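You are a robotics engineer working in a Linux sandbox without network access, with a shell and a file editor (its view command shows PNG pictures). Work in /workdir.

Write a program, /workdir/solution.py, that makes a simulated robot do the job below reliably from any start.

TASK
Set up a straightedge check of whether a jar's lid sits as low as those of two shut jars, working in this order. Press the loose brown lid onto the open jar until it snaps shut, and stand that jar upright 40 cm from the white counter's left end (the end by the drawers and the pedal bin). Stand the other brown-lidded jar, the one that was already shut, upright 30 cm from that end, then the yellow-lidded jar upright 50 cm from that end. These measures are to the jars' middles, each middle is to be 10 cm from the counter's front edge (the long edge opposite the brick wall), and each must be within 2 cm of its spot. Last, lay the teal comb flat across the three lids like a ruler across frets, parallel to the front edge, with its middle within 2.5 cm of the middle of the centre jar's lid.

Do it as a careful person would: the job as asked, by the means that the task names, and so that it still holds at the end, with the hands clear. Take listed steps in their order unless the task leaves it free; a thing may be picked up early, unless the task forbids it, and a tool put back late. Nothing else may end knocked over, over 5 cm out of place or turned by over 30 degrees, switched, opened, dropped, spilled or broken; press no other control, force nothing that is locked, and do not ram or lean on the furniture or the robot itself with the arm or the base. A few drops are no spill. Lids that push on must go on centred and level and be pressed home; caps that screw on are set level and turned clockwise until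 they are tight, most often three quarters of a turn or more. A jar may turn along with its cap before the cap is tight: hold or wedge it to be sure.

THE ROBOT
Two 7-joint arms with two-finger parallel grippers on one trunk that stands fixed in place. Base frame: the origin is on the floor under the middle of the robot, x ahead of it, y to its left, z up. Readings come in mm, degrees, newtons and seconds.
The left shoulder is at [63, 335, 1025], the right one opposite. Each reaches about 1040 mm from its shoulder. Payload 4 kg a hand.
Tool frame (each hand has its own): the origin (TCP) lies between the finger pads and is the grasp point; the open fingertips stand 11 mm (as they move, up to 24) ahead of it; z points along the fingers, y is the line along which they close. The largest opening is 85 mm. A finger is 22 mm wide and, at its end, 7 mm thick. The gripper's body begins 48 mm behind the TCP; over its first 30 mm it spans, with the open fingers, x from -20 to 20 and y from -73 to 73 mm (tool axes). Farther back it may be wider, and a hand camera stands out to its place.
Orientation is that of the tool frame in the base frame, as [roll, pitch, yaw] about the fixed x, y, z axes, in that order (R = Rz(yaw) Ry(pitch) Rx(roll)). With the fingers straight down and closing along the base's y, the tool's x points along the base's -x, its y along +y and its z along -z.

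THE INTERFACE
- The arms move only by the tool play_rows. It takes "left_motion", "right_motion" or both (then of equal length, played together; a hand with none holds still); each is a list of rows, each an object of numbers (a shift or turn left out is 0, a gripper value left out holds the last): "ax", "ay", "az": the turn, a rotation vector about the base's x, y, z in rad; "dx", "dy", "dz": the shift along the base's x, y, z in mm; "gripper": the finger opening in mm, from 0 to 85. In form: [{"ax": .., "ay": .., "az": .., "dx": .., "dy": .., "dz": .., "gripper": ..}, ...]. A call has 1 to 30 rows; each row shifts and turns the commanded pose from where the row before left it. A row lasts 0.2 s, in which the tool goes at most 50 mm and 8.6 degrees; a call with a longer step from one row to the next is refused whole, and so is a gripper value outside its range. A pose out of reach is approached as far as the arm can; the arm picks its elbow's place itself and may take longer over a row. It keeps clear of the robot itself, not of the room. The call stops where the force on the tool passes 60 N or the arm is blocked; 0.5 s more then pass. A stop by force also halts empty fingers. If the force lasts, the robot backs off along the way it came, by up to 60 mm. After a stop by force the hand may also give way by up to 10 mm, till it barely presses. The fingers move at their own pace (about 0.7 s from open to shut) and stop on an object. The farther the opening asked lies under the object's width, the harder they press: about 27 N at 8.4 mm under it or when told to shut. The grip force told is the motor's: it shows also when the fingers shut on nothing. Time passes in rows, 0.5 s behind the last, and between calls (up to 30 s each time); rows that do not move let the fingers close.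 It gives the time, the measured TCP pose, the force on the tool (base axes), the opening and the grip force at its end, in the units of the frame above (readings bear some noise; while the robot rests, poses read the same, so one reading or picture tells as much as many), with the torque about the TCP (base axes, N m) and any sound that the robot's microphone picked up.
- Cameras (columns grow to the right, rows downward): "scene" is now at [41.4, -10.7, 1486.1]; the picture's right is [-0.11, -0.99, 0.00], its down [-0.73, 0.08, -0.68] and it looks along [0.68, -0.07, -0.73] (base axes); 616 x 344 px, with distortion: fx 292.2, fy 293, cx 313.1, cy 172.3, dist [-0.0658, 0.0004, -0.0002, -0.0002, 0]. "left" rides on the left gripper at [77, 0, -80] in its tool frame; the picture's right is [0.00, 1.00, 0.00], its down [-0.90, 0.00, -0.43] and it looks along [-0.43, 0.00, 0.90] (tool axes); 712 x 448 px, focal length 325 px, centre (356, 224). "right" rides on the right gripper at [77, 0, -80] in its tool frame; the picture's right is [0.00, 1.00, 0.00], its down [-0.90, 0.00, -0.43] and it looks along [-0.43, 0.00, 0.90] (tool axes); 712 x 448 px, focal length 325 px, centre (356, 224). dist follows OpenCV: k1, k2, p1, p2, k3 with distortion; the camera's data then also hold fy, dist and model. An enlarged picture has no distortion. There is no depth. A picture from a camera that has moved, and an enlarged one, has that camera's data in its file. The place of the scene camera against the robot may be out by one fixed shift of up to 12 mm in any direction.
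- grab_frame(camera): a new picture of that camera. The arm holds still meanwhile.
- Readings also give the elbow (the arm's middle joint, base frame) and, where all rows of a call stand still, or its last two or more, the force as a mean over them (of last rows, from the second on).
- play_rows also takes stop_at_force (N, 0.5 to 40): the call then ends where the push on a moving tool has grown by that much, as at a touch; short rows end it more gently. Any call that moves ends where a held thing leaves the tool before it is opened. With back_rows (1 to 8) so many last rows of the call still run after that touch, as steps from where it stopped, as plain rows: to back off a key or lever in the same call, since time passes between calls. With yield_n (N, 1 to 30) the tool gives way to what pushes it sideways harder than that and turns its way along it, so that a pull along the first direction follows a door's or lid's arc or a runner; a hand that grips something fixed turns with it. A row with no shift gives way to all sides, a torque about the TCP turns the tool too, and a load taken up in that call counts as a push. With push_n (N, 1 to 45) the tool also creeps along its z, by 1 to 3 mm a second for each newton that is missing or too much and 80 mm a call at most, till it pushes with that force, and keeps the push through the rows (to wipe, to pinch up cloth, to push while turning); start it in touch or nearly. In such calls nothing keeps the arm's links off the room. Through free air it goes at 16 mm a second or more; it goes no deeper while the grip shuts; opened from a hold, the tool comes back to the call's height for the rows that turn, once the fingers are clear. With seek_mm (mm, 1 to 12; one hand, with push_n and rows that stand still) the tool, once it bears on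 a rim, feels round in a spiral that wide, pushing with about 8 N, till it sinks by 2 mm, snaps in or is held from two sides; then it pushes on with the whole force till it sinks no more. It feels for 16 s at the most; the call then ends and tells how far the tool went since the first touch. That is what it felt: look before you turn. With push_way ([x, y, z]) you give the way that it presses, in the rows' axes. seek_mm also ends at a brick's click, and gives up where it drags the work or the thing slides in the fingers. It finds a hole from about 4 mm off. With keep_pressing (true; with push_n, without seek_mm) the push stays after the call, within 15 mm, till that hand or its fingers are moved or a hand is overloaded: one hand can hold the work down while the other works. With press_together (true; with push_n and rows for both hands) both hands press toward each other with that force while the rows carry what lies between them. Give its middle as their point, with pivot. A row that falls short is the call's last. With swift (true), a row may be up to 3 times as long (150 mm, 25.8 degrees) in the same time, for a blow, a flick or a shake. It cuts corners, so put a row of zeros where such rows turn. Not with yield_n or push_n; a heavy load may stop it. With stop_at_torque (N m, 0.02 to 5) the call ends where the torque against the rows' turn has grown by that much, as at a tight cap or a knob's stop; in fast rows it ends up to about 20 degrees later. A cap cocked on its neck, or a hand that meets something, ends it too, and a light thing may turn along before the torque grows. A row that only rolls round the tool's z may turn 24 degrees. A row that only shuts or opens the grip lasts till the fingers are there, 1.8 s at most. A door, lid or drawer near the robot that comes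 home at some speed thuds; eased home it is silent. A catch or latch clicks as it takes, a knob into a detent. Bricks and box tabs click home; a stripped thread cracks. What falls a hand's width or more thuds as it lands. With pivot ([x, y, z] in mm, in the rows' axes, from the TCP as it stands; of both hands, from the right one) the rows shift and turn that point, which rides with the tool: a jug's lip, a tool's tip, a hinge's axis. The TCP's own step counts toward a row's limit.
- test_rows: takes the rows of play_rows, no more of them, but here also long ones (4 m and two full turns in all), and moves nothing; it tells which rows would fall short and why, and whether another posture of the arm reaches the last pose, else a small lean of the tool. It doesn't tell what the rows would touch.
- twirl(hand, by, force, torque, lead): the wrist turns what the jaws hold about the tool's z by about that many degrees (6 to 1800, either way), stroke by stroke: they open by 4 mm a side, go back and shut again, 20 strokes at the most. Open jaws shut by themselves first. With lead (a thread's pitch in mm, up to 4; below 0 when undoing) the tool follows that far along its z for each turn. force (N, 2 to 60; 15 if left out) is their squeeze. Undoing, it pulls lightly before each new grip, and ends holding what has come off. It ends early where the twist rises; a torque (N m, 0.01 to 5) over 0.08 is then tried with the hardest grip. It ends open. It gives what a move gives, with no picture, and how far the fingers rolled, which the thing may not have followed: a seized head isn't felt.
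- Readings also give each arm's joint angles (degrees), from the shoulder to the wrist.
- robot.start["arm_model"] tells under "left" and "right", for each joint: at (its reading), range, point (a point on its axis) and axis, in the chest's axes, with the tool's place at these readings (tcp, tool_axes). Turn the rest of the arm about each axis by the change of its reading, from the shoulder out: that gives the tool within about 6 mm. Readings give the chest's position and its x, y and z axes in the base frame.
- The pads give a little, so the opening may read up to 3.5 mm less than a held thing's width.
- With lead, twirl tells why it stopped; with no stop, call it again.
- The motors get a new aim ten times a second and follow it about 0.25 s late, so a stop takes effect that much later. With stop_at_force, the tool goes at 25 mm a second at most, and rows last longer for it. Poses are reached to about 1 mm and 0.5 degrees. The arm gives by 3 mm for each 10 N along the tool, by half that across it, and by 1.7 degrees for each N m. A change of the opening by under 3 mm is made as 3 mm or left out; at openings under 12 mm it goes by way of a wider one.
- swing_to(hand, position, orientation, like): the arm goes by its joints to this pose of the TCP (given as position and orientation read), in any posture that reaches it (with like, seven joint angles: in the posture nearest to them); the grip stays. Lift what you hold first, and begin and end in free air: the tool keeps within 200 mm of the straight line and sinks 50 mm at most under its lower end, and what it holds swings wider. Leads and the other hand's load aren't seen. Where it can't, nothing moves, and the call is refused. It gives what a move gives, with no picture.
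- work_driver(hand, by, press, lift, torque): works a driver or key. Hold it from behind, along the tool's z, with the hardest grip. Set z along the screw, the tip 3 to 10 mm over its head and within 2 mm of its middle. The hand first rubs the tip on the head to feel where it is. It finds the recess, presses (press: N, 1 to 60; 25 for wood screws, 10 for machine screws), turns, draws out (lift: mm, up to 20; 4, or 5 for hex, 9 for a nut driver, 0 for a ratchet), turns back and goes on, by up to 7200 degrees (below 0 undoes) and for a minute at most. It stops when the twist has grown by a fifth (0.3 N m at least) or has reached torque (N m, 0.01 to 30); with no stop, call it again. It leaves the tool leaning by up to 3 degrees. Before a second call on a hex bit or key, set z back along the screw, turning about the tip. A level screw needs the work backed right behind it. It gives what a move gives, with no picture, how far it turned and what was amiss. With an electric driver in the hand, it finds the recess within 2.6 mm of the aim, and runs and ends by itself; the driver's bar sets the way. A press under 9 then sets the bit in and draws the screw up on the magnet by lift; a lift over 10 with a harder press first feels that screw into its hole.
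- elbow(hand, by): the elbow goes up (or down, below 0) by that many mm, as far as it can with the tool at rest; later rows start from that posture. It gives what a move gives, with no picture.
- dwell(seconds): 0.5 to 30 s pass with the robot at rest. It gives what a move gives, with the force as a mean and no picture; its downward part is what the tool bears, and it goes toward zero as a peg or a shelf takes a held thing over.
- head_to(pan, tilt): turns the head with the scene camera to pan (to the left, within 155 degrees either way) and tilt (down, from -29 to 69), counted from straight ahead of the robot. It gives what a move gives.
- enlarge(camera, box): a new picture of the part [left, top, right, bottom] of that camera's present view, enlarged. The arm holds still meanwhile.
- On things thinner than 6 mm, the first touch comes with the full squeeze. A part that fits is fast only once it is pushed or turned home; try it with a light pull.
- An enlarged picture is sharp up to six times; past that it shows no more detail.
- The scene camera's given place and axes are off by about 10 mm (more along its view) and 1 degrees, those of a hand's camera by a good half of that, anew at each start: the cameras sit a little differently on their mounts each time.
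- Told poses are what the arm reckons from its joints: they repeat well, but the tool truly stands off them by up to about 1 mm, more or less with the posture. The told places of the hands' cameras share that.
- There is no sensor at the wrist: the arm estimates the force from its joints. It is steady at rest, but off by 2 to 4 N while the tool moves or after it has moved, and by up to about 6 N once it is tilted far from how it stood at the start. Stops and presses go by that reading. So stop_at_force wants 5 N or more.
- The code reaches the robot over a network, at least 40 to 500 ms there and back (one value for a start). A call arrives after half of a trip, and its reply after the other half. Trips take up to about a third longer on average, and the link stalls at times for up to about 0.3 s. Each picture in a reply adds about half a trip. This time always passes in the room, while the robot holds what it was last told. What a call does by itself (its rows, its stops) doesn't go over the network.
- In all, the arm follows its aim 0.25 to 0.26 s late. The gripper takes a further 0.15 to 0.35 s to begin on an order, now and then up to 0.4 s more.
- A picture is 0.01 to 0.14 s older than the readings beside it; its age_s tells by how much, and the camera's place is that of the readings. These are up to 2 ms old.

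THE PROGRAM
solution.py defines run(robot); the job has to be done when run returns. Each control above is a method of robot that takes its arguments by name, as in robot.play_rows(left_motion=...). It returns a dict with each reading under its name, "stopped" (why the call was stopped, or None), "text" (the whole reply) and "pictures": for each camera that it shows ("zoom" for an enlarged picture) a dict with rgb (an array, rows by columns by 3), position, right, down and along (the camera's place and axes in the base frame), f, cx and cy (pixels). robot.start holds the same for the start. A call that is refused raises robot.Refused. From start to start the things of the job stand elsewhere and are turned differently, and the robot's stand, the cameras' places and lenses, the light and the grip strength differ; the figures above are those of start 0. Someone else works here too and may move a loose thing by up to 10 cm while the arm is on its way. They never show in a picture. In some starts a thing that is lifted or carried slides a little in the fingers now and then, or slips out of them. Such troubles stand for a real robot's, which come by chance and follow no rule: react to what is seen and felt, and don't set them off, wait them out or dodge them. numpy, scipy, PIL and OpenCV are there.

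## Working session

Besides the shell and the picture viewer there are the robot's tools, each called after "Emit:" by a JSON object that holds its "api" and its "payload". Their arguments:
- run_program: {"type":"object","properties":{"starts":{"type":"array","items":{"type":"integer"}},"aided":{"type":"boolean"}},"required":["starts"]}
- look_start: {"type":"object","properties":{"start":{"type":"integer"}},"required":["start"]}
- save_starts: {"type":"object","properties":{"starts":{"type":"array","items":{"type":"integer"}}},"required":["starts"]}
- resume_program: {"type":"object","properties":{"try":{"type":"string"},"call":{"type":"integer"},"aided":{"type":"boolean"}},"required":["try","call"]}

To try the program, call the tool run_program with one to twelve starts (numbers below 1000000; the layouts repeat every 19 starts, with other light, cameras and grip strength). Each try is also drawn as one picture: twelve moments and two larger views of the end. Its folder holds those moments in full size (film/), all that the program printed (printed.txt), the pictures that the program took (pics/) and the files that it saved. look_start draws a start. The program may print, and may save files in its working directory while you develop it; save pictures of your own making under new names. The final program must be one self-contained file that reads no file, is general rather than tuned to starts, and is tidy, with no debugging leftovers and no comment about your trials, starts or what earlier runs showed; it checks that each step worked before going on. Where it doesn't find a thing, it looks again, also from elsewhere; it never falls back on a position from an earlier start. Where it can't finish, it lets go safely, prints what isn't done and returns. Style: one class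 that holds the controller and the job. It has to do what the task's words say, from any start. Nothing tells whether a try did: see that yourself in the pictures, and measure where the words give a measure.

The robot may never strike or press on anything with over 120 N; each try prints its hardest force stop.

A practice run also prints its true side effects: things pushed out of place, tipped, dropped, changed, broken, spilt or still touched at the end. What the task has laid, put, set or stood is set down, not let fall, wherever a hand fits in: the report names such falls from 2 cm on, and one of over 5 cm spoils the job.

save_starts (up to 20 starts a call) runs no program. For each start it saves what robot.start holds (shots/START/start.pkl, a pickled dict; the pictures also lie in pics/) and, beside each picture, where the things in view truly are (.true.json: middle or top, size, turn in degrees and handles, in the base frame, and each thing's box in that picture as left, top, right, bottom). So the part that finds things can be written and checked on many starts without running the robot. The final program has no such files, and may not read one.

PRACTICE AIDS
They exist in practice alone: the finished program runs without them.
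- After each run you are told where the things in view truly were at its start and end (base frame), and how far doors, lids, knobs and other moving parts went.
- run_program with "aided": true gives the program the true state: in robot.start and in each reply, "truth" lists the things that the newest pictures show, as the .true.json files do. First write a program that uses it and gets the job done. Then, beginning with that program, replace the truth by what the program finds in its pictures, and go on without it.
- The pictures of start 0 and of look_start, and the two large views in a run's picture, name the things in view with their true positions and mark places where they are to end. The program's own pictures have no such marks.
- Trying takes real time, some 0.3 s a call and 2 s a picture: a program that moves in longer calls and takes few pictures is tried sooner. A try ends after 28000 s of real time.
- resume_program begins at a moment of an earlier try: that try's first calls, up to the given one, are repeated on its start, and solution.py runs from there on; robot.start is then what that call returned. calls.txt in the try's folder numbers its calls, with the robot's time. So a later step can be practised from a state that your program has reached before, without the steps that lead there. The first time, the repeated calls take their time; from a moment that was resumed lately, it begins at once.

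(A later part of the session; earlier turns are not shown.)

```bash
cd /workdir && md5sum solution.py tmp/final_v2.py && cat build.sh && wc -l parts/* && cat parts/a_head.py parts/c_job.py
```

```text
de4df53b3ba8fd407b19d53263cc7a3e  solution.py
de4df53b3ba8fd407b19d53263cc7a3e  tmp/final_v2.py
#!/bin/bash
cd /workdir
cat parts/a_head.py parts/b_vision.py parts/c_job.py > solution.py
for p in "$@"; do cat parts/$p.py >> solution.py; done
python3 -c "import ast;ast.parse(open('solution.py').read())"
  149 parts/a_head.py
  354 parts/b_vision.py
  800 parts/c_job.py
   40 parts/x_hook.py
   34 parts/x_seek.py
   12 parts/x_stuck.py
   59 parts/z_dev.py
 1448 total
"""Shut a jar, stand three jars in a row on the counter and lay a comb across their lids.

Lengths are in mm and angles in degrees, in the robot's base frame. A hand's pose is
[x, y, z, heading, lean, roll]: with lean and roll at 0 the fingers point straight down, the heading
is the way that the camera stands out, and a lean points the fingers that way for a longer reach.
A thing is known by the middle of its top, its upward normal and, for the comb, its yaw.
"""
from contextlib import suppress
from itertools import permutations, product
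from types import SimpleNamespace

import cv2
import numpy as np
from scipy.ndimage import distance_transform_edt, gaussian_filter1d, map_coordinates
from scipy.optimize import least_squares
from scipy.spatial.transform import Rotation

# The job: each jar's spot, as distances from the counter's left end and from its front edge.
SPOTS = {"centre jar": (400.0, 100.0), "brown jar": (300.0, 100.0), "yellow jar": (500.0, 100.0)}

# The things.
USUAL_COUNTER_HEIGHT = 900.0
LID_RADIUS, LID_HEIGHT = 36.0, 9.5
LABEL_RADIUS, LABEL_DEPTH = {"brown": 22.33, "yellow": 25.35}, 2.3
JAR_RADIUS, RIM_HEIGHT, SHUT_HEIGHT = 32.0, 49.0, 53.0
COMB_LENGTH, COMB_WIDTH, COMB_HEIGHT = 175.0, 40.0, 4.0
THICKNESS = {"lid": LID_HEIGHT, "comb": COMB_HEIGHT}

# How high a jar is carried, and how far short of the open jar the lid stays while the camera looks at the rim.
LIFT, SIGHTING_GAP = 18.0, 62.0

# The robot.
SHOULDER = {"left": np.array([63.0, 335.0, 1025.0]), "right": np.array([63.0, -335.0, 1025.0])}
PARKED = {"left": (280, 460, 1150, -20, 0, 0), "right": (280, -460, 1150, 20, 0, 0)}
WRIST_LENGTH, ARM_SPAN = 310.0, 718.0
CAMERA_PLACE, CAMERA_WAY = np.array([77.0, 0.0, -80.0]), np.array([-0.43, 0.0, 0.90])
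WIDE_OPEN, PAD_HALF_WIDTH = 85.0, 11.0
UP = np.array([0.0, 0.0, 1.0])


# ---------------------------------------------------------------- geometry

def wrap(angle, period=360.0):
    return (angle + period / 2) % period - period / 2


def way(angle):
    return np.array([np.cos(np.radians(angle)), np.sin(np.radians(angle)), 0.0])


def unit(vector):
    return vector / np.linalg.norm(vector, axis=-1, keepdims=True)


def apart(a, b):
    """Horizontal distance."""
    return np.linalg.norm(np.asarray(a)[..., :2] - np.asarray(b)[..., :2], axis=-1)


def slant(normal):
    return np.degrees(np.arccos(np.clip(normal[2], -1, 1)))


def tipping(normal):
    """The shortest rotation that takes the vertical to this normal."""
    axis = np.cross(UP, normal)
    return Rotation.from_rotvec(axis / max(np.linalg.norm(axis), 1e-9) * np.radians(slant(normal))).as_matrix()


def axes_of(pose):
    return Rotation.from_euler("xyz", [180 + pose[5], -pose[4], pose[3]], degrees=True).as_matrix()


def pose_of(position, axes, near_heading):
    roll, pitch, yaw = Rotation.from_matrix(axes).as_euler("xyz", degrees=True)
    return np.array([*position, near_heading + wrap(yaw - near_heading), -pitch, wrap(roll - 180)])


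def shifted(pose, shift):
    return np.r_[np.asarray(pose[:3], float) + shift, pose[3:]]


def at_height(pose, z):
    return np.r_[pose[:2], z, pose[3:]]


def bearing(hand, point):
    return np.degrees(np.arctan2(point[1] - SHOULDER[hand][1], point[0] - SHOULDER[hand][0]))


def stretch(hand, pose):
    """Distance from the shoulder to the wrist; infinite where the wrist can't bend that far."""
    along = axes_of(pose)[:, 2]
    wrist = pose[:3] - WRIST_LENGTH * along
    arm = wrist - SHOULDER[hand]
    length = np.linalg.norm(arm)
    if length < 280 or unit(arm) @ along < -0.6 or abs(wrap(pose[3] - bearing(hand, wrist))) > 135:
        return np.inf
    return length


def tip_depth(opening):
    """How far the fingertips stand ahead of the TCP."""
    return np.interp(opening, [0, 20, 44, 60, 76, 85], [24.5, 24.7, 22.3, 19.2, 14.7, 11.3])


def finger_points(opening, side):
    """Points on the outline of one finger, in the tool frame."""
    outline = [(0, 0, 11), (7, 0, 11), (0, 38, 11), (8, 18, 11), (14, 27, 14), (23, 38, 14), (31, 48, 17),
               (31, 60, 20)]
    return np.array([(x * half, side * (opening / 2 + out), tip_depth(opening) - back)
                     for out, back, half in outline for x in (-1, 0, 1)])


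def hand_points(opening):
    """Points on the outline of the fingers and the camera, in the tool frame."""
    camera = list(product((50, 78, 105), (-25, 0, 25), (-58,)))
    return np.vstack([finger_points(opening, -1), finger_points(opening, 1), camera])


def gap_to(thing, points):
    """How far the points stay off a thing (below 0: inside it)."""
    offset = points - thing.top
    if thing.kind == "comb":
        beside = np.maximum(abs(offset @ way(thing.yaw)) - COMB_LENGTH / 2,
                            abs(offset @ way(thing.yaw + 90)) - COMB_WIDTH / 2)
    else:
        beside = apart(points, thing.top) - LID_RADIUS
    return np.maximum(beside, offset @ thing.normal)


def misplaced(thing, top):
    """How far a sighting lies off a thing's known place; a part of the comb tells that only across it."""
    if thing.kind != "comb":
        return apart(top, thing.top)
    offset = top - thing.top
    return max(abs(offset @ way(thing.yaw + 90)), abs(offset @ way(thing.yaw)) - 0.7 * COMB_LENGTH)


def footprint(thing, top=None, yaw=None):
    """Points on a thing's outline, where it is or where it is to be."""
    top = thing.top if top is None else top
    if thing.kind != "comb":
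        return top + np.array([radius * way(a) for a in range(0, 360, 20) for radius in (0, LID_RADIUS)])
    axes = tipping(thing.normal) if yaw is None else np.eye(3)
    yaw = thing.yaw if yaw is None else yaw
    return top + np.array([(a * COMB_LENGTH * way(yaw) + b * COMB_WIDTH * way(yaw + 90)) / 2
                           for a in np.linspace(-1, 1, 13) for b in (-1, 0, 1)]) @ axes.T


# ---------------------------------------------------------------- the controller and the job

class StraightedgeCheck:
    """Drives the robot through the job, choosing each step from what the cameras last showed."""

    def __init__(self, robot):
        self.robot, self.reading = robot, robot.start
        self.aim = {hand: self.measured(hand, bearing(hand, self.reading[hand + "_position"])) for hand in SHOULDER}
        self.mount, self.posture = {hand: np.zeros(6) for hand in SHOULDER}, {}
        self.hand, self.held, self.snapped, self.depth_scale = "left", None, False, 1.0
        self.counter, self.corner, self.yaw = USUAL_COUNTER_HEIGHT, None, None
        self.things, self.open_place = {}, None
        self.map = level_grid((550, 0), 0, 600, 4.0)
        self.clutter = np.zeros(self.map.shape[:2], bool)
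        self.room = np.full(self.clutter.shape, 100.0)

    # ------------------------------------------------------------ the job

    def run(self):
        try:
            self.survey()
            for _ in range(30):
                if not self.next_step():
                    print("Done: the lid is shut, the three jars stand in their row and the comb lies across them.")
                    break
            else:
                raise RuntimeError("the steps kept failing")
        except (RuntimeError, ValueError, cv2.error, self.robot.Refused) as trouble:
            print(f"Stopped: {trouble}. Not done: {', '.join(self.left_to_do()) or 'the last check'}.")
        self.withdraw()

    def left_to_do(self):
        if len(self.things) < 4:
            return ["the whole job"]
        steps = ["shutting the open jar"] if "lid" in self.things else []
        steps += [f"standing the {name}" for name in SPOTS if not self.stands(name)]
        return steps + ([] if self.comb_lies() else ["laying the comb"])

    def next_step(self):
        """Does the first thing that is still to do and looks at the result. False when nothing is left."""
        if "lid" in self.things and slant(self.things["lid"].normal) > 12:
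            print("Laying the lid flat.")
            self.put("lid", self.free_place("lid"))
            return True
        if "lid" in self.things:
            print("Shutting the open jar.")
            self.shut_jar()
            return True
        for name in SPOTS:
            if not self.stands(name):
                blocker = self.blocker(name, self.spot(name))
                print(f"Setting the {blocker} aside." if blocker else f"Standing the {name}.")
                self.put(blocker or name, self.free_place(blocker) if blocker else self.spot(name))
                return True
        if not self.comb_lies():
            print("Laying the comb.")
            self.put("comb", self.things["centre jar"].top + COMB_HEIGHT * UP)
            return True
        for name in set(SPOTS) - self.find("comb"):
            self.find(name)
        return bool(self.left_to_do())

    def stands(self, name):
        jar = self.things[name]
        return (jar.kind != "open" and apart(jar.top, self.spot(name)) < 8
                and abs(jar.top[2] - self.counter - SHUT_HEIGHT) < 3)

    def comb_lies(self):
        comb, lid = self.things["comb"], self.things["centre jar"].top
        return (apart(comb.top, lid) < 10 and abs(wrap(comb.yaw - self.yaw, 180)) < 4
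                and abs(comb.top[2] - self.counter - SHUT_HEIGHT - COMB_HEIGHT) < 6 and slant(comb.normal) < 6)

    def under_comb(self, jar):
        comb = self.things["comb"]
        return comb.top[2] > self.counter + 15 and apart(footprint(comb), jar.top).min() < LID_RADIUS + 15

    def blocker(self, name, goal):
        """What lies on this jar or where it is to go, if anything does."""
        jar = self.things[name]
        if self.under_comb(jar):
            return "comb"
        outline = footprint(jar, at_height(goal, self.counter))
        return next((other for other, thing in self.things.items()
                     if other != name and gap_to(thing, outline).min() < 4), None)

    def put(self, name, top):
        """Takes a thing, sets it down level with the middle of its top at this point, and looks at it."""
        plan = self.take(name, top)
        if plan and self.carry(plan):
            self.set_down()
        self.release()
        self.find(name)

    def shut_jar(self):
        """Puts the loose lid on the open jar. Once it has snapped home, the two count as the centre jar."""
        lid, jar = self.things["lid"], self.things["centre jar"]
        plan, self.snapped = self.take("lid", at_height(jar.top, self.counter + SHUT_HEIGHT)), False
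        if plan and not self.seat_lid(plan) and self.holding():
            self.lay_lid_back(plan)
        self.release()
        self.find("lid")
        if lid.top[2] < self.counter + RIM_HEIGHT - 5:
            self.find("centre jar")
            return
        if not self.snapped and slant(lid.normal) < 3.5:
            self.press_with_fingertips(lid)
            self.find("lid")
        if self.snapped or abs(lid.top[2] - self.counter - SHUT_HEIGHT) < 1:
            self.open_place = lid.top
            self.things["centre jar"] = self.things.pop("lid")

    def seat_lid(self, plan):
        for _ in range(4):
            if not self.sight_jar(plan):
                break
            if self.press_lid_on(plan):
                return True
        return False

    def sight_jar(self, plan):
        """With the lid in hand, measures the open jar's rim from straight above. False if it isn't to be had."""
        jar, over = self.things["centre jar"], self.counter + SHUT_HEIGHT + LID_HEIGHT + 8
        for _ in range(4):
            seat = at_height(jar.top, self.counter + SHUT_HEIGHT)
            cost, heading = min((self.placing_cost(self.hand, "lid", seat, plan.heading + turn, plan.lean)
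                                 + 0.15 * abs(turn), plan.heading + turn) for turn in range(-90, 91, 15))
            if cost == np.inf or not self.raise_held(over):
                break
            plan.heading = heading
            self.move(self.placing_pose(at_height(seat, over) - SIGHTING_GAP * way(heading), heading), speed=120)
            view = self.check_held()
            found = self.sightings(view, "open", jar.top, 110) if view else []
            if not found:
                break
            shift, jar.top = apart(found[0].top, jar.top), found[0].top
            if shift < 10:
                return True
        return False

    def press_lid_on(self, plan):
        """Hooks the held lid over one side of the rim, which centres the two, rolls it level and presses it home.

        Gives False, without having pressed, if the lid did not sink into its seat.
        """
        seat = at_height(self.things["centre jar"].top, self.counter + SHUT_HEIGHT)
        self.move(self.placing_pose(seat + (LID_HEIGHT + 8) * UP, plan.heading), speed=100)
        if self.check_held() is None:
            return False
        level, onward = self.placing_pose(seat, plan.heading), way(bearing(self.hand, seat))
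        edge, tilt = seat - JAR_RADIUS * onward - LID_HEIGHT * UP, tipping(unit(UP - 0.23 * onward))
        tilted = pose_of(edge + tilt @ (level[:3] - edge), tilt @ axes_of(level), level[3])
        self.move(shifted(tilted, 11 * UP - 7 * onward), speed=40)
        for pose, ahead, above, speed in ((tilted, -7, 1.5, 12), (tilted, 4, 1.5, 10), (level, 7, 2.5, 4)):
            if self.move(shifted(pose, ahead * onward + above * UP), speed=speed, guard=12) or not self.holding():
                return self.snapped
        if self.held.top[2] - seat[2] > 4:
            return self.snapped
        if self.move(shifted(level, 6.5 * onward - 8 * UP), speed=8, guard=7) and self.holding():
            self.press()
            return True
        return self.snapped

    def press(self):
        """Presses down from touch, harder and harder, till the lid has snapped home or the force is ample."""
        touch = self.aim[self.hand]
        rest = self.reading[self.hand + "_ft_force"][2]
        for depth in range(6, 31, 3):
            stop = self.move(shifted(touch, -depth * UP), speed=15)
            force = self.reading[self.hand + "_ft_force"][2] - rest
            if stop or force > (14 if self.snapped else 30):
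                break
        self.move(at_height(touch, self.measured(self.hand)[2]), speed=40)

    def press_with_fingertips(self, lid):
        self.hand, pose = self.poke_pose(lid, lid.top)
        self.travel(at_height(pose, self.safe_height()), opening=0)
        if self.move(shifted(pose, -5 * UP), speed=20, guard=7):
            self.press()
        self.rise()
< truncated lines 346-704 >
...    found = fit_corner(*(np.vstack(column) for column in zip(*edges)),
                               self.yaw + np.arange(-5, 5, 0.25), self.corner)
            if found:
                self.corner, self.yaw = found
                return
            if station:
                views.append(self.view_from_above(self.on_counter(*station)))
        raise RuntimeError("the counter's edges can't be made out")

    def identify(self, views):
        """Names the things: the newest good sighting of each counts."""
        more = [("left", 200, 150), ("right", 560, 150), ("left", 400, 220), ("right", 680, 200), ("left", 100, 250)]
        while True:
            for view in views:
                for found in sorted(self.all_sightings(view), key=lambda f: f.exact):
                    low = found.top[2] < self.counter + 30
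                    name = {"open": "centre jar", "yellow": "yellow jar", "comb": "comb",
                            "brown": "lid" if low else "brown jar"}[found.kind]
                    known = self.things.get(name)
                    if known is None or (found.likeness > known.likeness if found.kind == "open" else found.exact):
                        self.things[name] = found
            if len(self.things) == 5 and (self.things["centre jar"].likeness > 0.5 or not more):
                break
            if not more:
                missing = {"lid", "comb", *SPOTS} - set(self.things)
                self.things = {}
                raise RuntimeError("not found: " + ", ".join(sorted(missing)))
            self.hand, *station = more.pop(0)
            views.append(self.view_from_above(self.on_counter(*station)))
        for view in views:
            self.map_clutter(view)

    def find(self, name):
        """Looks for a thing from above its last place, then from elsewhere. Gives the names of all that it saw."""
        last, kind = self.things[name].top, self.things[name].kind
        stations = (self.on_counter(s, d) for s, d in ((200, 150), (420, 180), (620, 160), (350, 330)))
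        for number, place in enumerate([last, None, *stations]):
            if place is None:
                self.travel(PARKED[self.hand])
                hints = sorted(self.head_sightings(kind), key=lambda hint: apart(hint, last))
                known = [t.top for other, t in self.things.items() if other != name and t.kind == kind]
                place = next((hint for hint in hints if all(apart(hint, top) > 55 for top in known)),
                             last + 60 * way(self.yaw + 90))
            if number or apart(place, SHOULDER[self.hand]) > 800:
                self.hand = min(SHOULDER, key=lambda hand: apart(place, SHOULDER[hand]))
            view = self.view_from_above(place, 270 if number == 0 else 320)
            seen = self.update(view)
            if name not in seen and apart(self.things[name].top, place) > 12 and self.things[name].top is not last:
                view = self.view_from_above(self.things[name].top, 270)
                seen = self.update(view)
            self.map_clutter(view)
            if name in seen:
                self.notice_loose_lid()
                return seen
        raise RuntimeError(f"the {name} is not to be found lying or standing the right way up")

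    def notice_loose_lid(self):
        """If the centre jar's lid turns out to lie on the counter, the jar counts as open again."""
        if "lid" not in self.things and self.things["centre jar"].top[2] < self.counter + 25:
            self.things["lid"] = self.things["centre jar"]
            self.things["centre jar"] = SimpleNamespace(kind="open", top=self.open_place, normal=UP, yaw=0.0)
            self.find("centre jar")

    def resight(self, view, thing, leeway):
        """Whether a view shows a thing within so many mm of where it is thought to be; refines its place."""
        for found in self.sightings(view, thing.kind, thing.top, 60, thing.normal):
            top = at_level(view, found.top, thing.top[2])
            if misplaced(thing, top) < leeway or slant(thing.normal) > 6:
                self.depth_scale = 1.0
                if found.exact and slant(thing.normal) <= 6:
                    thing.top, thing.yaw = top, found.yaw
                    self.depth_scale = np.clip((top - view.origin)[2] / (found.top - view.origin)[2], 0.97, 1.03)
                return True
        return False

    def update(self, view):
        """Matches what a view shows to the known things. Gives the names of those whose place is now sure."""
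        sightings, seen = self.all_sightings(view), set()
        for kind in ("comb", "open", "brown", "yellow"):
            found = sorted((f for f in sightings if f.kind == kind), key=lambda f: not f.exact)[:3]
            names = [name for name, thing in self.things.items() if thing.kind == kind]

            def place(sighting, name):
                return sighting.top if sighting.exact else at_level(view, sighting.top, self.things[name].top[2])

            def cost(sighting, name):
                if name is None:
                    return np.sqrt(500 if sighting.exact else 150)
                return np.sqrt(np.linalg.norm(place(sighting, name) - self.things[name].top))

            best = min(permutations(names + [None] * len(found), len(found)),
                       key=lambda order: sum(map(cost, found, order)))
            for sighting, name in zip(found, best):
                if name is None:
                    continue
                thing, top = self.things[name], place(sighting, name)
                still_steep = min(slant(thing.normal), slant(sighting.normal)) > 35 and misplaced(thing, top) < 8
                face_on = unit(view.origin - top) @ thing.normal > 0.85
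                if sighting.exact and not (still_steep and face_on):
                    thing.top, thing.normal, thing.yaw = top, sighting.normal, sighting.yaw
                elif misplaced(thing, top) > 12:
                    thing.top, thing.yaw = top, sighting.yaw
                if sighting.exact or name in SPOTS and self.under_comb(thing):
                    seen.add(name)
        return seen

    def all_sightings(self, view):
        """Everything of the job that a hand camera's view shows on the counter."""
        area, top = sight_area(view, self.counter), self.counter + SHUT_HEIGHT
        lids, jar = find_lids(view, *area, (self.counter + LID_HEIGHT, top)), self.things.get("centre jar")
        for lid, z in product(lids, (self.counter + LID_HEIGHT, top)):
            if abs(lid.top[2] - z) < 2 + 3e-5 * np.sum((lid.top - view.origin) ** 2) and slant(lid.normal) < 3.5:
                lid.top, lid.normal = at_level(view, lid.top, z), UP
        if jar and jar.kind == "open" and not any(lid.exact and apart(lid.top, jar.top) < 130 for lid in lids):
            for leaning in find_leaning_lid(view, jar.top, self.counter):
                lids = [leaning] + [lid for lid in lids if apart(lid.top, leaning.top) > 50]
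        found = lids + find_comb(view, *area, (self.counter + COMB_HEIGHT, top + COMB_HEIGHT))
        if jar is None or jar.kind == "open" and all(apart(lid.top, jar.top) > 45 for lid in lids):
            found += self.sightings(view, "open", *area)[:1]
        return [f for f in found if self.edge_gap(f.top) > 0 and f.top[2] > self.counter - 15]

    def sightings(self, view, kind, middle, half, facing=UP):
        """The things of one kind that a view shows over the counter, round a point and at about its height."""
        if kind == "comb":
            found = find_comb(view, middle, 2 * half, [middle[2]])
        elif kind == "open":
            jar = self.things.get("centre jar")
            found = [f for f in find_open_jar(view, middle, half, self.counter)
                     if jar is None or apart(f.top, jar.top) < 130 or f.likeness > 0.6]
        else:
            found = [lid for lid in find_lids(view, middle, half, [middle[2]], facing) if lid.kind == kind]
        return [f for f in found if self.edge_gap(f.top) > 0]

    def head_sightings(self, kind):
        """Rough places of things of one kind, from the head camera."""
        middle = self.on_counter(380, 150) + {"comb": COMB_HEIGHT, "open": RIM_HEIGHT}.get(kind, 30) * UP
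        view = self.picture("scene")
        return [at_level(view, found.top, middle[2]) for found in self.sightings(view, kind, middle, 350)]

    def map_clutter(self, view):
        """Notes where the counter is not bare, leaving out the things of the job."""
        grid = self.map + (self.counter + 3) * UP
        smooth = np.log(cv2.GaussianBlur(view.light, (0, 0), 1.0))
        rough = np.hypot(*np.gradient(smooth)) > 0.03
        shown = (sample(view, view.seen, grid) > 0.99) & (apart(grid, view.origin) < view.origin[2] - self.counter)
        for thing in self.things.values():
            for z in np.linspace(self.counter, thing.top[2], 4):
                shown &= gap_to(thing, at_level(view, grid, z) - 30 * UP) > 16
        bare = sample(view, cv2.blur((view.plain & ~rough).astype(np.float32), (5, 5)), grid) > 0.6
        self.clutter[shown] = ~bare[shown]
        self.clutter &= self.edge_gap(grid) > 12
        self.room = 4.0 * distance_transform_edt(~self.clutter)

    def viewing_pose(self, hand, target, distance, heading, lean):
        """A pose that has the camera facing a point, or as near to that as the arm reaches."""
        pose = np.array([0, 0, 0, heading, lean, 0.0])
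        axes = axes_of(pose)
        pose[:3] = target - axes @ (CAMERA_PLACE + distance * CAMERA_WAY)
        return self.within_reach(hand, at_height(pose, max(pose[2], self.safe_height())))

    @staticmethod
    def within_reach(hand, pose):
        inward = unit((SHOULDER[hand] - pose[:3]) * [1, 1, 0])
        for shift in sorted(range(-150, 400, 10), key=abs):
            if stretch(hand, shifted(pose, shift * inward)) <= ARM_SPAN - 15:
                return shifted(pose, shift * inward)
        raise RuntimeError("a place to look from is out of reach")

    def view_from_above(self, point, height=310):
        target = at_height(point, self.counter)
        self.travel(self.viewing_pose(self.hand, target, height, bearing(self.hand, target), 22), opening=WIDE_OPEN)
        return self.picture(self.hand)

    def picture(self, camera):
        view = make_view(self.robot.grab_frame(camera=camera)["pictures"][camera])
        if camera in SHOULDER:
            remount(view, self.mount[camera])
            pose, fingers = self.measured(camera), np.zeros(view.seen.shape, np.uint8)
            for side in (-1, 1):
                points = pose[:3] + finger_points(self.reading[camera + "_grip_width"], side) @ axes_of(pose).T
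                cv2.fillConvexPoly(fingers, cv2.convexHull(project(view, points).astype(np.int32)), 1)
            margin = 9 if self.mount[camera].any() else 45
            view.seen &= cv2.dilate(fingers, np.ones((margin, margin))) == 0
        return view

    # ------------------------------------------------------------ moving

    def measured(self, hand, near_heading=None):
        axes = Rotation.from_euler("xyz", self.reading[hand + "_orientation"], degrees=True).as_matrix()
        return pose_of(self.reading[hand + "_position"], axes,
                       self.aim[hand][3] if near_heading is None else near_heading)

    def play(self, rows, **options):
        self.reading = self.robot.play_rows(**{self.hand + "_motion": rows}, **options)
        self.snapped |= "snap" in self.reading.get("heard", "")
        if self.holding():
            self.follow_hand()
        return self.reading["stopped"]

    def move(self, pose, speed=220, opening=None, guard=None):
        """Moves the working hand straight to a pose at so many mm a second. Gives why it stopped short, or None."""
        start, pose = self.aim[self.hand], np.array(pose, float)
        turn = np.abs(pose[3:] - start[3:]).sum()
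        count = int(max(1, np.ceil(np.linalg.norm(pose[:3] - start[:3]) / (0.2 * speed)), np.ceil(turn / 8)))
        poses, rows = np.linspace(start, pose, count + 1), []
        for before, after in zip(poses, poses[1:]):
            rotation = Rotation.from_matrix(axes_of(after) @ axes_of(before).T).as_rotvec()
            rows.append(dict(zip(("dx", "dy", "dz", "ax", "ay", "az"), map(float, [*(after - before)[:3], *rotation]))))
        if opening is not None:
            rows[0]["gripper"] = float(opening)
        was_holding = self.holding()
        for first in range(0, count, 30):
            stop = self.play(rows[first:first + 30], **({"stop_at_force": guard} if guard else {}))
            self.aim[self.hand] = poses[min(first + 30, count)]
            if stop or "out of reach" in self.reading["text"]:
                reached = poses[np.argmin(np.linalg.norm(poses[:, :3] - self.measured(self.hand)[:3], axis=1))]
                now = self.measured(self.hand, reached[3])
                self.aim[self.hand] = np.r_[now[:3], pose[3:]] if stop and turn < 1 else now
                if was_holding and not self.holding():
                    self.follow_hand()
                return stop
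        return None

    def rise(self):
        """Raises the working hand clear of the things: straight up, and leaning outward if the arm needs that."""
        height = self.safe_height()
        if self.aim[self.hand][2] < height - 1:
            self.move(at_height(self.aim[self.hand], height), speed=120)
        if self.aim[self.hand][2] < height - 5:
            pose = self.aim[self.hand]
            self.move([*pose[:2], height, pose[3], max(pose[4], 0) + 10, 0], speed=60)

    def travel(self, pose, opening=None):
        """Takes the working hand to a pose over the things, with the other hand out of the way."""
        working, other = self.hand, "right" if self.hand == "left" else "left"
        if apart(self.aim[other], PARKED[other]) > 20:
            self.hand = other
            self.glide(PARKED[other])
            self.hand = working
        self.glide(pose, opening)

    def glide(self, pose, opening=None):
        """Rises and moves to a pose. An arm that runs into its joints' ends swings to its parked posture first."""
        self.rise()
        if self.move(pose, opening=opening) or np.linalg.norm(self.aim[self.hand][:3] - pose[:3]) < 40:
            return
        self.move(at_height(self.aim[self.hand], self.safe_height() + 100))
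        parked = np.array(PARKED[self.hand], float)
        with suppress(self.robot.Refused):
            self.reading = self.robot.swing_to(hand=self.hand, position=parked[:3].tolist(),
                                               orientation=[180.0, 0.0, parked[3]], like=self.posture[self.hand])
            self.aim[self.hand] = parked
        self.move(pose)

    def withdraw(self):
        """Sets down whatever is held and takes the hands clear."""
        self.release()
        self.travel(PARKED[self.hand])


def run(robot):
    StraightedgeCheck(robot).run()
```

```bash
cd /workdir && cat parts/b_vision.py
```

```text
# ---------------------------------------------------------------- pictures

def make_view(picture):
    """A picture without distortion or colour cast, with its camera and its colour classes."""
    rgb, fy = picture["rgb"], picture.get("fy", picture["f"])
    if "dist" in picture:
        lens = np.array([[picture["f"], 0, picture["cx"]], [0, fy, picture["cy"]], [0, 0, 1]])
        rgb = cv2.undistort(rgb, lens, np.array(picture["dist"], float))
    sharp = rgb.astype(np.float32) + 2
    soft = cv2.GaussianBlur(sharp, (0, 0), 1.0)
    pixels = soft[::3, ::3].reshape(-1, 3)
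    pixels = pixels[pixels[:, 2] >= np.percentile(pixels[:, 2], 70)]
    white = (np.median(pixels / pixels[:, 1:2], axis=0) * np.median(pixels[:, 1])).astype(np.float32)
    sharp, soft = sharp / white, soft / white
    light = soft[..., 1]
    red, warm = np.log(soft[..., 0] / light), np.log(light / soft[..., 2])
    axes = Rotation.from_matrix(np.column_stack([picture[k] for k in ("right", "down", "along")])).as_matrix()
    return SimpleNamespace(
        origin=np.array(picture["position"], float), axes=axes, focal=np.array([picture["f"], fy]),
        centre=np.array([picture["cx"], picture["cy"]]), sharp=sharp, light=light,
        seen=rgb.max(axis=2) > 0,
        brown=(red > 0.11) & (warm > 0) & (warm < 0.3 + red) & (light < 0.85) & (light > 0.08),
        yellow=(warm > 0.45) & (warm >= 0.3 + red) & (red > -0.05) & (light > 0.25),
        teal=(red < -0.2) & (warm < 0.03 - 0.25 * red) & (light > 0.12),
        butter=np.clip(warm / 0.13, 0, 1) * (warm < 0.3) * (abs(red - 0.05) < 0.07) * (light > 0.2),
        pale=(abs(red) < 0.1) & (abs(warm) < 0.17) & (light > 0.42),
        plain=(abs(red) < 0.06) & (abs(warm) < 0.09) & (light > 0.42))


def remount(view, mount):
    """Corrects the camera's place and axes by a shift and a rotation vector in its own frame."""
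    view.origin = view.origin + view.axes @ mount[:3]
    view.axes = view.axes @ Rotation.from_rotvec(mount[3:]).as_matrix()


def project(view, points):
    local = (points - view.origin) @ view.axes
    return view.centre + view.focal * local[..., :2] / np.maximum(local[..., 2:], 1e-3)


def rays_through(view, pixels):
    flat = (np.asarray(pixels, float) - view.centre) / view.focal
    return unit(np.column_stack([flat, np.ones(len(flat))]) @ view.axes.T)


def onto_plane(view, rays, point, normal=UP):
    return view.origin + rays * (((point - view.origin) @ normal) / (rays @ normal))[..., None]


def at_level(view, point, z):
    """Slides a point along its line of sight to a height."""
    return onto_plane(view, point - view.origin, z * UP)


def sample(view, layer, points):
    """A layer of the picture at a two-dimensional array of points; 0 outside the picture."""
    pixels = np.clip(project(view, points), -1e4, 1e4).astype(np.float32)
    return cv2.remap(layer.astype(np.float32), pixels[..., 0], pixels[..., 1], cv2.INTER_LINEAR)


def level_grid(middle, z, half, step):
    line = np.arange(-half, half + step / 2, step)
    x, y = np.meshgrid(middle[0] + line, middle[1] + line, indexing="ij")
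    return np.dstack([x, y, np.full_like(x, z)])


def annulus(inner, outer, step):
    line = np.arange(-np.ceil(outer / step), np.ceil(outer / step) + 1) * step
    radius = np.hypot(*np.meshgrid(line, line))
    kernel = np.clip((outer - radius) / step + 0.5, 0, 1) * np.clip((radius - inner) / step + 0.5, 0, 1)
    return (kernel / kernel.sum()).astype(np.float32)


def share(layer, seen, kernel):
    """Under the kernel at each place: the layer's mean over what is seen, and how much is seen."""
    shown = cv2.filter2D(seen, -1, kernel, borderType=cv2.BORDER_CONSTANT)
    return cv2.filter2D(layer * seen, -1, kernel, borderType=cv2.BORDER_CONSTANT) / np.maximum(shown, 0.05), shown


def peaks(score, grid, least, spacing):
    """The best places of a score map, as (score, point)."""
    found, score = [], score.copy()
    while len(found) < 5 and score.max() > least:
        best = score.max()
        distance = apart(grid, grid[np.unravel_index(score.argmax(), score.shape)])
        weight = np.maximum(score - 0.93 * best, 0) * (distance < 8)
        found.append((float(best), np.tensordot(weight, grid, 2) / weight.sum()))
        score[distance < spacing] = 0
    return found


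def fit_label(view, top, facing, colour):
    """A lid's top and normal from the outline of its round label, and the share of that outline that fits."""
    radius, middle, normal, tilt = LABEL_RADIUS[colour], top - LABEL_DEPTH * facing, facing, np.zeros(2)
    fine = view.sharp[..., 2] - (colour == "yellow") * view.sharp[..., 0]
    coarse = fine ** 3 if colour == "brown" else fine
    spokes, axes = np.array([way(a) for a in range(0, 360, 5)]), tipping(facing)
    for layer, span, blur in ((coarse, 10, 12), (coarse, 5, 8), (fine, 2.5, 3)):
        radii = radius + np.arange(-span, span, 0.1)
        points = middle + (spokes @ tipping(normal).T)[:, None] * radii[:, None]
        fall = -gaussian_filter1d(sample(view, layer, points), blur, axis=1, order=1, mode="nearest")
        edge, steepness = fall.argmax(axis=1), fall.max(axis=1)
        good = (sample(view, view.seen & ~view.teal, points).min(axis=1) > 0.9) & (edge > 2) & (edge < len(radii) - 3)
        if good.any():
            good &= steepness > 0.15 * np.percentile(steepness[good], 75)
        if good.sum() < 20:
            return top, facing, 0.0
        rays = unit(points[np.arange(len(spokes)), edge][good] - view.origin)
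        stiffness = 1.5 if good.mean() > 0.8 and span < 10 else 30

        def misfit(x):
            hits = onto_plane(view, rays, x[:3], axes @ np.r_[x[3:], 1])
            return np.r_[np.linalg.norm(hits - x[:3], axis=1) - radius, x[3:] * stiffness]

        fit = least_squares(misfit, np.r_[middle, tilt], loss="soft_l1", f_scale=0.3,
                            x_scale=[1, 1, 3, 0.05, 0.05], max_nfev=40)
        middle, tilt = fit.x[:3], fit.x[3:]
        normal = axes @ unit(np.r_[tilt, 1])
    return middle + LABEL_DEPTH * normal, normal, np.sum(abs(fit.fun[:-2]) < 0.5) / len(spokes)


def find_lids(view, middle, half, heights, facing=UP):
    """Lids that face about this way, as coloured rings round a pale label. They are exact if the label shows well."""
    candidates, step, axes = [], 2.0, tipping(facing)
    for z in heights:
        grid = at_height(middle[:3], z) + level_grid((0, 0), 0, half + 50, step) @ axes.T
        seen = sample(view, view.seen & ~view.teal, grid)
        label = share(sample(view, view.pale, grid), seen, annulus(-5, 19, step))
        label = np.where(label[1] > 0.25, label[0], 0.6)
        for colour, inner in (("brown", 24), ("yellow", 26)):
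            layer = sample(view, getattr(view, colour), grid)
            ring, shown = share(layer, seen, annulus(inner, 35, step))
            within, _ = share(layer, seen, annulus(-5, 21, step))
            around, _ = share(layer, seen, annulus(40, 48, step))
            score = (ring - 0.5 * within - 0.6 * around) * np.clip(label / 0.5, 0, 1) * (shown > 0.5)
            candidates += [(value, top, colour) for value, top in peaks(score, grid, 0.45, 50)]
    lids, ring = [], np.array([[30 * way(a) for a in range(0, 360, 10)]]) @ axes.T
    for value, top, colour in sorted(candidates, key=lambda c: -c[0]):
        if all(apart(at_level(view, lid.top, top[2]), top) > 40 for lid in lids):
            label, normal, fitting = fit_label(view, top, facing, colour)
            if fitting > 0.8 and normal @ facing > 0.9:
                lids.append(SimpleNamespace(kind=colour, top=label, normal=normal, yaw=0.0, exact=True))
            elif (fitting > 0.35 or value > 0.6) and sample(view, view.seen, top + ring).mean() > 0.65:
                top = label if fitting > 0.35 else top
                lids.append(SimpleNamespace(kind=colour, top=top, normal=facing, yaw=0.0, exact=False))
    return lids


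def find_leaning_lid(view, jar_top, counter):
    """The loose lid where it leans on the side of a jar."""
    for tilt, side in product((55, 40, 68), range(0, 360, 30)):
        facing = np.cos(np.radians(tilt)) * UP + np.sin(np.radians(tilt)) * way(side)
        for lid in find_lids(view, jar_top + 50 * way(side), 20, [counter + 35], facing):
            if lid.exact and lid.kind == "brown" and 20 < lid.top[2] - counter < 44:
                return [lid]
    return []


def fit_rim(view, top):
    """The middle of the open jar's rim near this point, and how plainly its round edge shows."""
    step = 0.3
    grid = level_grid(top, top[2], 54, step)
    seen = cv2.erode(sample(view, view.seen & ~view.brown, grid), np.ones((9, 9)))
    light = np.log(np.maximum(sample(view, view.sharp.mean(axis=2), grid), 0.1))
    width = max(0.3, 0.6 * np.linalg.norm(top - view.origin) / view.focal[0]) / step
    rise = np.gradient(cv2.GaussianBlur(light, (0, 0), width))
    slope = (rise[0] + 1j * rise[1]) * width
    edges = slope ** 2 / (abs(slope) ** 2 + 0.012 ** 2)
    best = (0.0, top)
    for radius in JAR_RADIUS + np.array([-0.5, 0, 0.5]):
        ring = annulus(radius - 0.3, radius + 0.3, step)
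        line = np.arange(len(ring)) - len(ring) // 2
        across = ring * np.exp(2j * np.arctan2(line[None], line[:, None]))
        shown = share(seen, seen, ring)[1]
        score = sum(cv2.filter2D(part(edges) * seen, -1, part(across), borderType=cv2.BORDER_CONSTANT)
                    for part in (np.real, np.imag)) / np.maximum(shown, 0.75)
        best = max([best] + peaks(score * (apart(grid, top) < 20), grid, 0.05, 100), key=lambda c: c[0])
    return best


def find_open_jar(view, middle, half, counter):
    """What looks like the open jar, a disc of body butter inside a rim; the best likeness first."""
    step = 2.0
    grid = level_grid(middle, counter + RIM_HEIGHT - 12, half + 50, step)
    seen, butter = sample(view, view.seen, grid), sample(view, view.butter, grid)
    disc, shown = share(butter, seen, annulus(-5, 22, step))
    around, _ = share(butter, seen, annulus(38, 46, step))
    jars = []
    for fullness, point in peaks((disc - around) * (shown > 0.9), grid, 0.55, 50):
        plainness, top = fit_rim(view, at_level(view, point, counter + RIM_HEIGHT))
        if plainness > 0.45:
            jars.append(SimpleNamespace(kind="open", top=top, normal=UP, yaw=0.0, exact=True,
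                                        likeness=fullness * plainness))
    return sorted(jars, key=lambda jar: -jar.likeness)


def find_comb(view, middle, half, heights):
    """The comb as a teal oblong of known size, lying flat at one of these heights or else aslant."""
    size = int(5 * view.focal[0] / max(view.origin[2] - max(heights), 60)) | 1
    teal = cv2.morphologyEx((view.teal & view.seen).astype(np.uint8), cv2.MORPH_OPEN, np.ones((2, 2)))
    teal = cv2.morphologyEx(teal, cv2.MORPH_CLOSE, np.ones((size, size)))
    outlines = cv2.findContours(teal, cv2.RETR_EXTERNAL, cv2.CHAIN_APPROX_NONE)[0]
    clear = cv2.erode(view.seen.astype(np.uint8), np.ones((7, 7)), borderValue=0)
    near = cv2.dilate(teal, np.ones((2 * size + 1, 2 * size + 1)))
    for outline in sorted(outlines, key=cv2.contourArea, reverse=True)[:3]:
        hull = cv2.polylines(np.zeros_like(teal), [cv2.convexHull(outline)], True, 1)
        pixels = np.argwhere(hull & clear & near)[:, ::-1]
        if len(pixels) >= 60:
            comb = fit_comb(view, rays_through(view, pixels[::len(pixels) // 200 | 1]), heights)
            if comb and apart(comb.top, middle) < half:
                return [comb]
    return []


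def fit_comb(view, rays, heights):
    """Fits the comb's oblong to the rays along its outline. It is exact if its length or its height is known."""
    def frame(x):
        return Rotation.from_euler("xyz", [x[5], x[4], x[2]], degrees=True).as_matrix()

    def local(x):
        top = np.r_[x[:2], x[3]]
        return (onto_plane(view, rays, top, frame(x)[:, 2]) - top) @ frame(x)

    def misfit(x):
        points = abs(local(x))
        return np.maximum(points[:, 0] - COMB_LENGTH / 2, points[:, 1] - COMB_WIDTH / 2 + 0.5)

    def badness(x):
        return np.mean(np.minimum(abs(misfit(x)), 5))

    def ends_shown(x):
        points = local(x)
        points = points[abs(points[:, 1]) < 0.3 * COMB_WIDTH, 0]
        return sum(np.sum(abs(points - end * COMB_LENGTH / 2) < 3.5) >= 2 for end in (-1, 1))

    fits = []
    for z in heights:
        hits = onto_plane(view, rays, (z - 1) * UP)
        corners = cv2.boxPoints(cv2.minAreaRect(hits[:, :2].astype(np.float32))).astype(float)
        side = max(corners[1] - corners[0], corners[2] - corners[1], key=np.linalg.norm)
        if not 70 < np.linalg.norm(side) < 1.6 * COMB_LENGTH:
            continue
        for end in (-1, 1):
            start = corners.mean(axis=0) + end * (COMB_LENGTH * unit(side) - side) / 2
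            fit = least_squares(lambda x: misfit(np.r_[x, z - 1, 0, 0]),
                                [*start, np.degrees(np.arctan2(side[1], side[0]))], loss="soft_l1", max_nfev=25)
            fits.append(np.r_[fit.x, z - 1, 0, 0])
    if not fits:
        return None
    best = min(fits, key=badness)
    if len(heights) > 1 and badness(best) > 1.3:
        starts = [np.r_[best[:3], np.mean(heights), pitch, 0] for pitch in (-20, 0, 20)]
        free = min((least_squares(lambda x: np.r_[misfit(x), x[5] / 3], start, loss="soft_l1", max_nfev=40).x
                    for start in starts), key=badness)
        if badness(free) < 0.6 * badness(best) and min(heights) < free[3] < max(heights) and ends_shown(free) == 2:
            best = free
    if badness(best) > 2.2:
        return None
    return SimpleNamespace(kind="comb", top=np.r_[best[:2], best[3] + 1], normal=frame(best)[:, 2],
                           yaw=wrap(best[2], 180), exact=ends_shown(best) >= min(len(heights), 2))


def counter_edges(view, middle, half, z):
    """Points where the plain counter top ends in a step, with their outward normals."""
    step = 2.0
    grid = level_grid(middle, z, half, step)
    seen = cv2.erode(sample(view, view.seen, grid), np.ones((7, 7))) > 0.99
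    plain = cv2.blur(sample(view, view.plain, grid), (3, 3))
    blue = cv2.GaussianBlur(np.log(np.maximum(sample(view, view.sharp[..., 2], grid), 0.05)), (0, 0), 1.0)
    fall = -np.dstack(np.gradient(blue))
    steep = np.linalg.norm(fall, axis=2)
    cells = np.argwhere(seen & (steep > 0.025))
    normals = unit(fall[cells[:, 0], cells[:, 1]])

    def beside(layer, by):
        return map_coordinates(layer, (cells + by * normals).T, order=1, mode="nearest")

    keep = (beside(steep, 0) >= np.maximum(beside(steep, 1), beside(steep, -1))) & (beside(plain, -4) > 0.6)
    keep &= (beside(plain, -9) > 0.6) & (beside(blue, -6) > beside(blue, 6) + 0.08)
    return grid[cells[keep, 0], cells[keep, 1]], np.column_stack([normals[keep], np.zeros(keep.sum())])


def fit_corner(points, normals, yaws, near=None):
    """The corner of the front edge and the left end, and the front edge's yaw; None if they don't show."""
    def line(inward, allowed):
        offsets = points @ inward
        allowed = allowed & (normals @ inward < -0.94)
        if near is not None:
            allowed &= abs(offsets - near @ inward) < 75
        if not allowed.any():
            return 0.0, allowed
        bins = np.arange(offsets[allowed].min() - 6, offsets[allowed].max() + 8, 2)
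        offset = bins[gaussian_filter1d(np.histogram(offsets[allowed], bins)[0].astype(float), 1).argmax()] + 1
        return offset, allowed & (abs(offsets - offset) < 4)

    best = None
    for yaw in yaws:
        depth, front = line(way(yaw + 90), points @ way(yaw + 90) > 0)
        behind = points @ way(yaw + 90) - depth
        length, end = line(way(yaw), (behind > 0) & (behind < 500))
        if front.sum() >= 80 and end.sum() >= 30 and (best is None or 2 * front.sum() + end.sum() > best[0]):
            best = (2 * front.sum() + end.sum(), [yaw, length, depth], points[front], points[end])
    if best is None:
        return None
    _, start, front, end = best
    yaw, length, depth = least_squares(lambda x: np.r_[front @ way(x[0] + 90) - x[2], end @ way(x[0]) - x[1]],
                                       start, loss="soft_l1").x
    return length * way(yaw) + depth * way(yaw + 90), yaw


def fit_mount(views, counter):
    """A hand camera's offset on its mount and the counter's height, from lids seen in several views.

    Gives None where the views don't agree or too few of them show a lid.
    """
    marks, sights = [], []
    for number, view in enumerate(views):
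        for lid in find_lids(view, *sight_area(view, counter), (counter + LID_HEIGHT, counter + SHUT_HEIGHT)):
            if lid.exact:
                rise = min((LID_HEIGHT, SHUT_HEIGHT), key=lambda h: abs(counter + h - lid.top[2]))
                top = at_level(view, lid.top, counter + rise)
                same = [i for i, (point, _) in enumerate(marks) if np.linalg.norm(point - top) < 30]
                if not same:
                    marks.append((top, rise))
                sights.append((number, same[0] if same else len(marks) - 1, (lid.top - view.origin) @ view.axes))
    if not sights:
        return None
    numbers, which, local = (np.array(column) for column in zip(*sights))
    origins, axes = (np.array([getattr(views[n], key) for n in numbers]) for key in ("origin", "axes"))

    def misses(x):
        points = np.column_stack([x[7:].reshape(-1, 2), [x[6] + rise for _, rise in marks]])
        expected = np.einsum("ni,nij->nj", points[which] - origins, axes) - x[:3]
        miss = expected @ Rotation.from_rotvec(x[3:6]).as_matrix() - local
        far = np.sum(miss * unit(local), axis=1)
        return miss - far[:, None] * unit(local), far

    def misfit(x):
        across, far = misses(x)
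        distance = np.linalg.norm(local, axis=1)
        return np.r_[(across / (0.4 + 0.002 * distance[:, None])).ravel(), far / (1e-4 * distance ** 2),
                     x[:3] / 6, x[3:6] / 0.012, (x[6] - counter) / 3]

    start = np.r_[np.zeros(6), counter, np.ravel([point[:2] for point, _ in marks])]
    x = least_squares(misfit, start, loss="soft_l1", x_scale="jac").x
    good = np.linalg.norm(misses(x)[0], axis=1) < 2.5
    return (x[:6], x[6]) if np.bincount(which[good], minlength=1).max() >= 4 else None


def sight_area(view, counter):
    """The middle and half width of the part of the counter that a hand camera shows."""
    return onto_plane(view, view.axes[:, 2], counter * UP), min(1.1 * (view.origin[2] - counter), 340)
```

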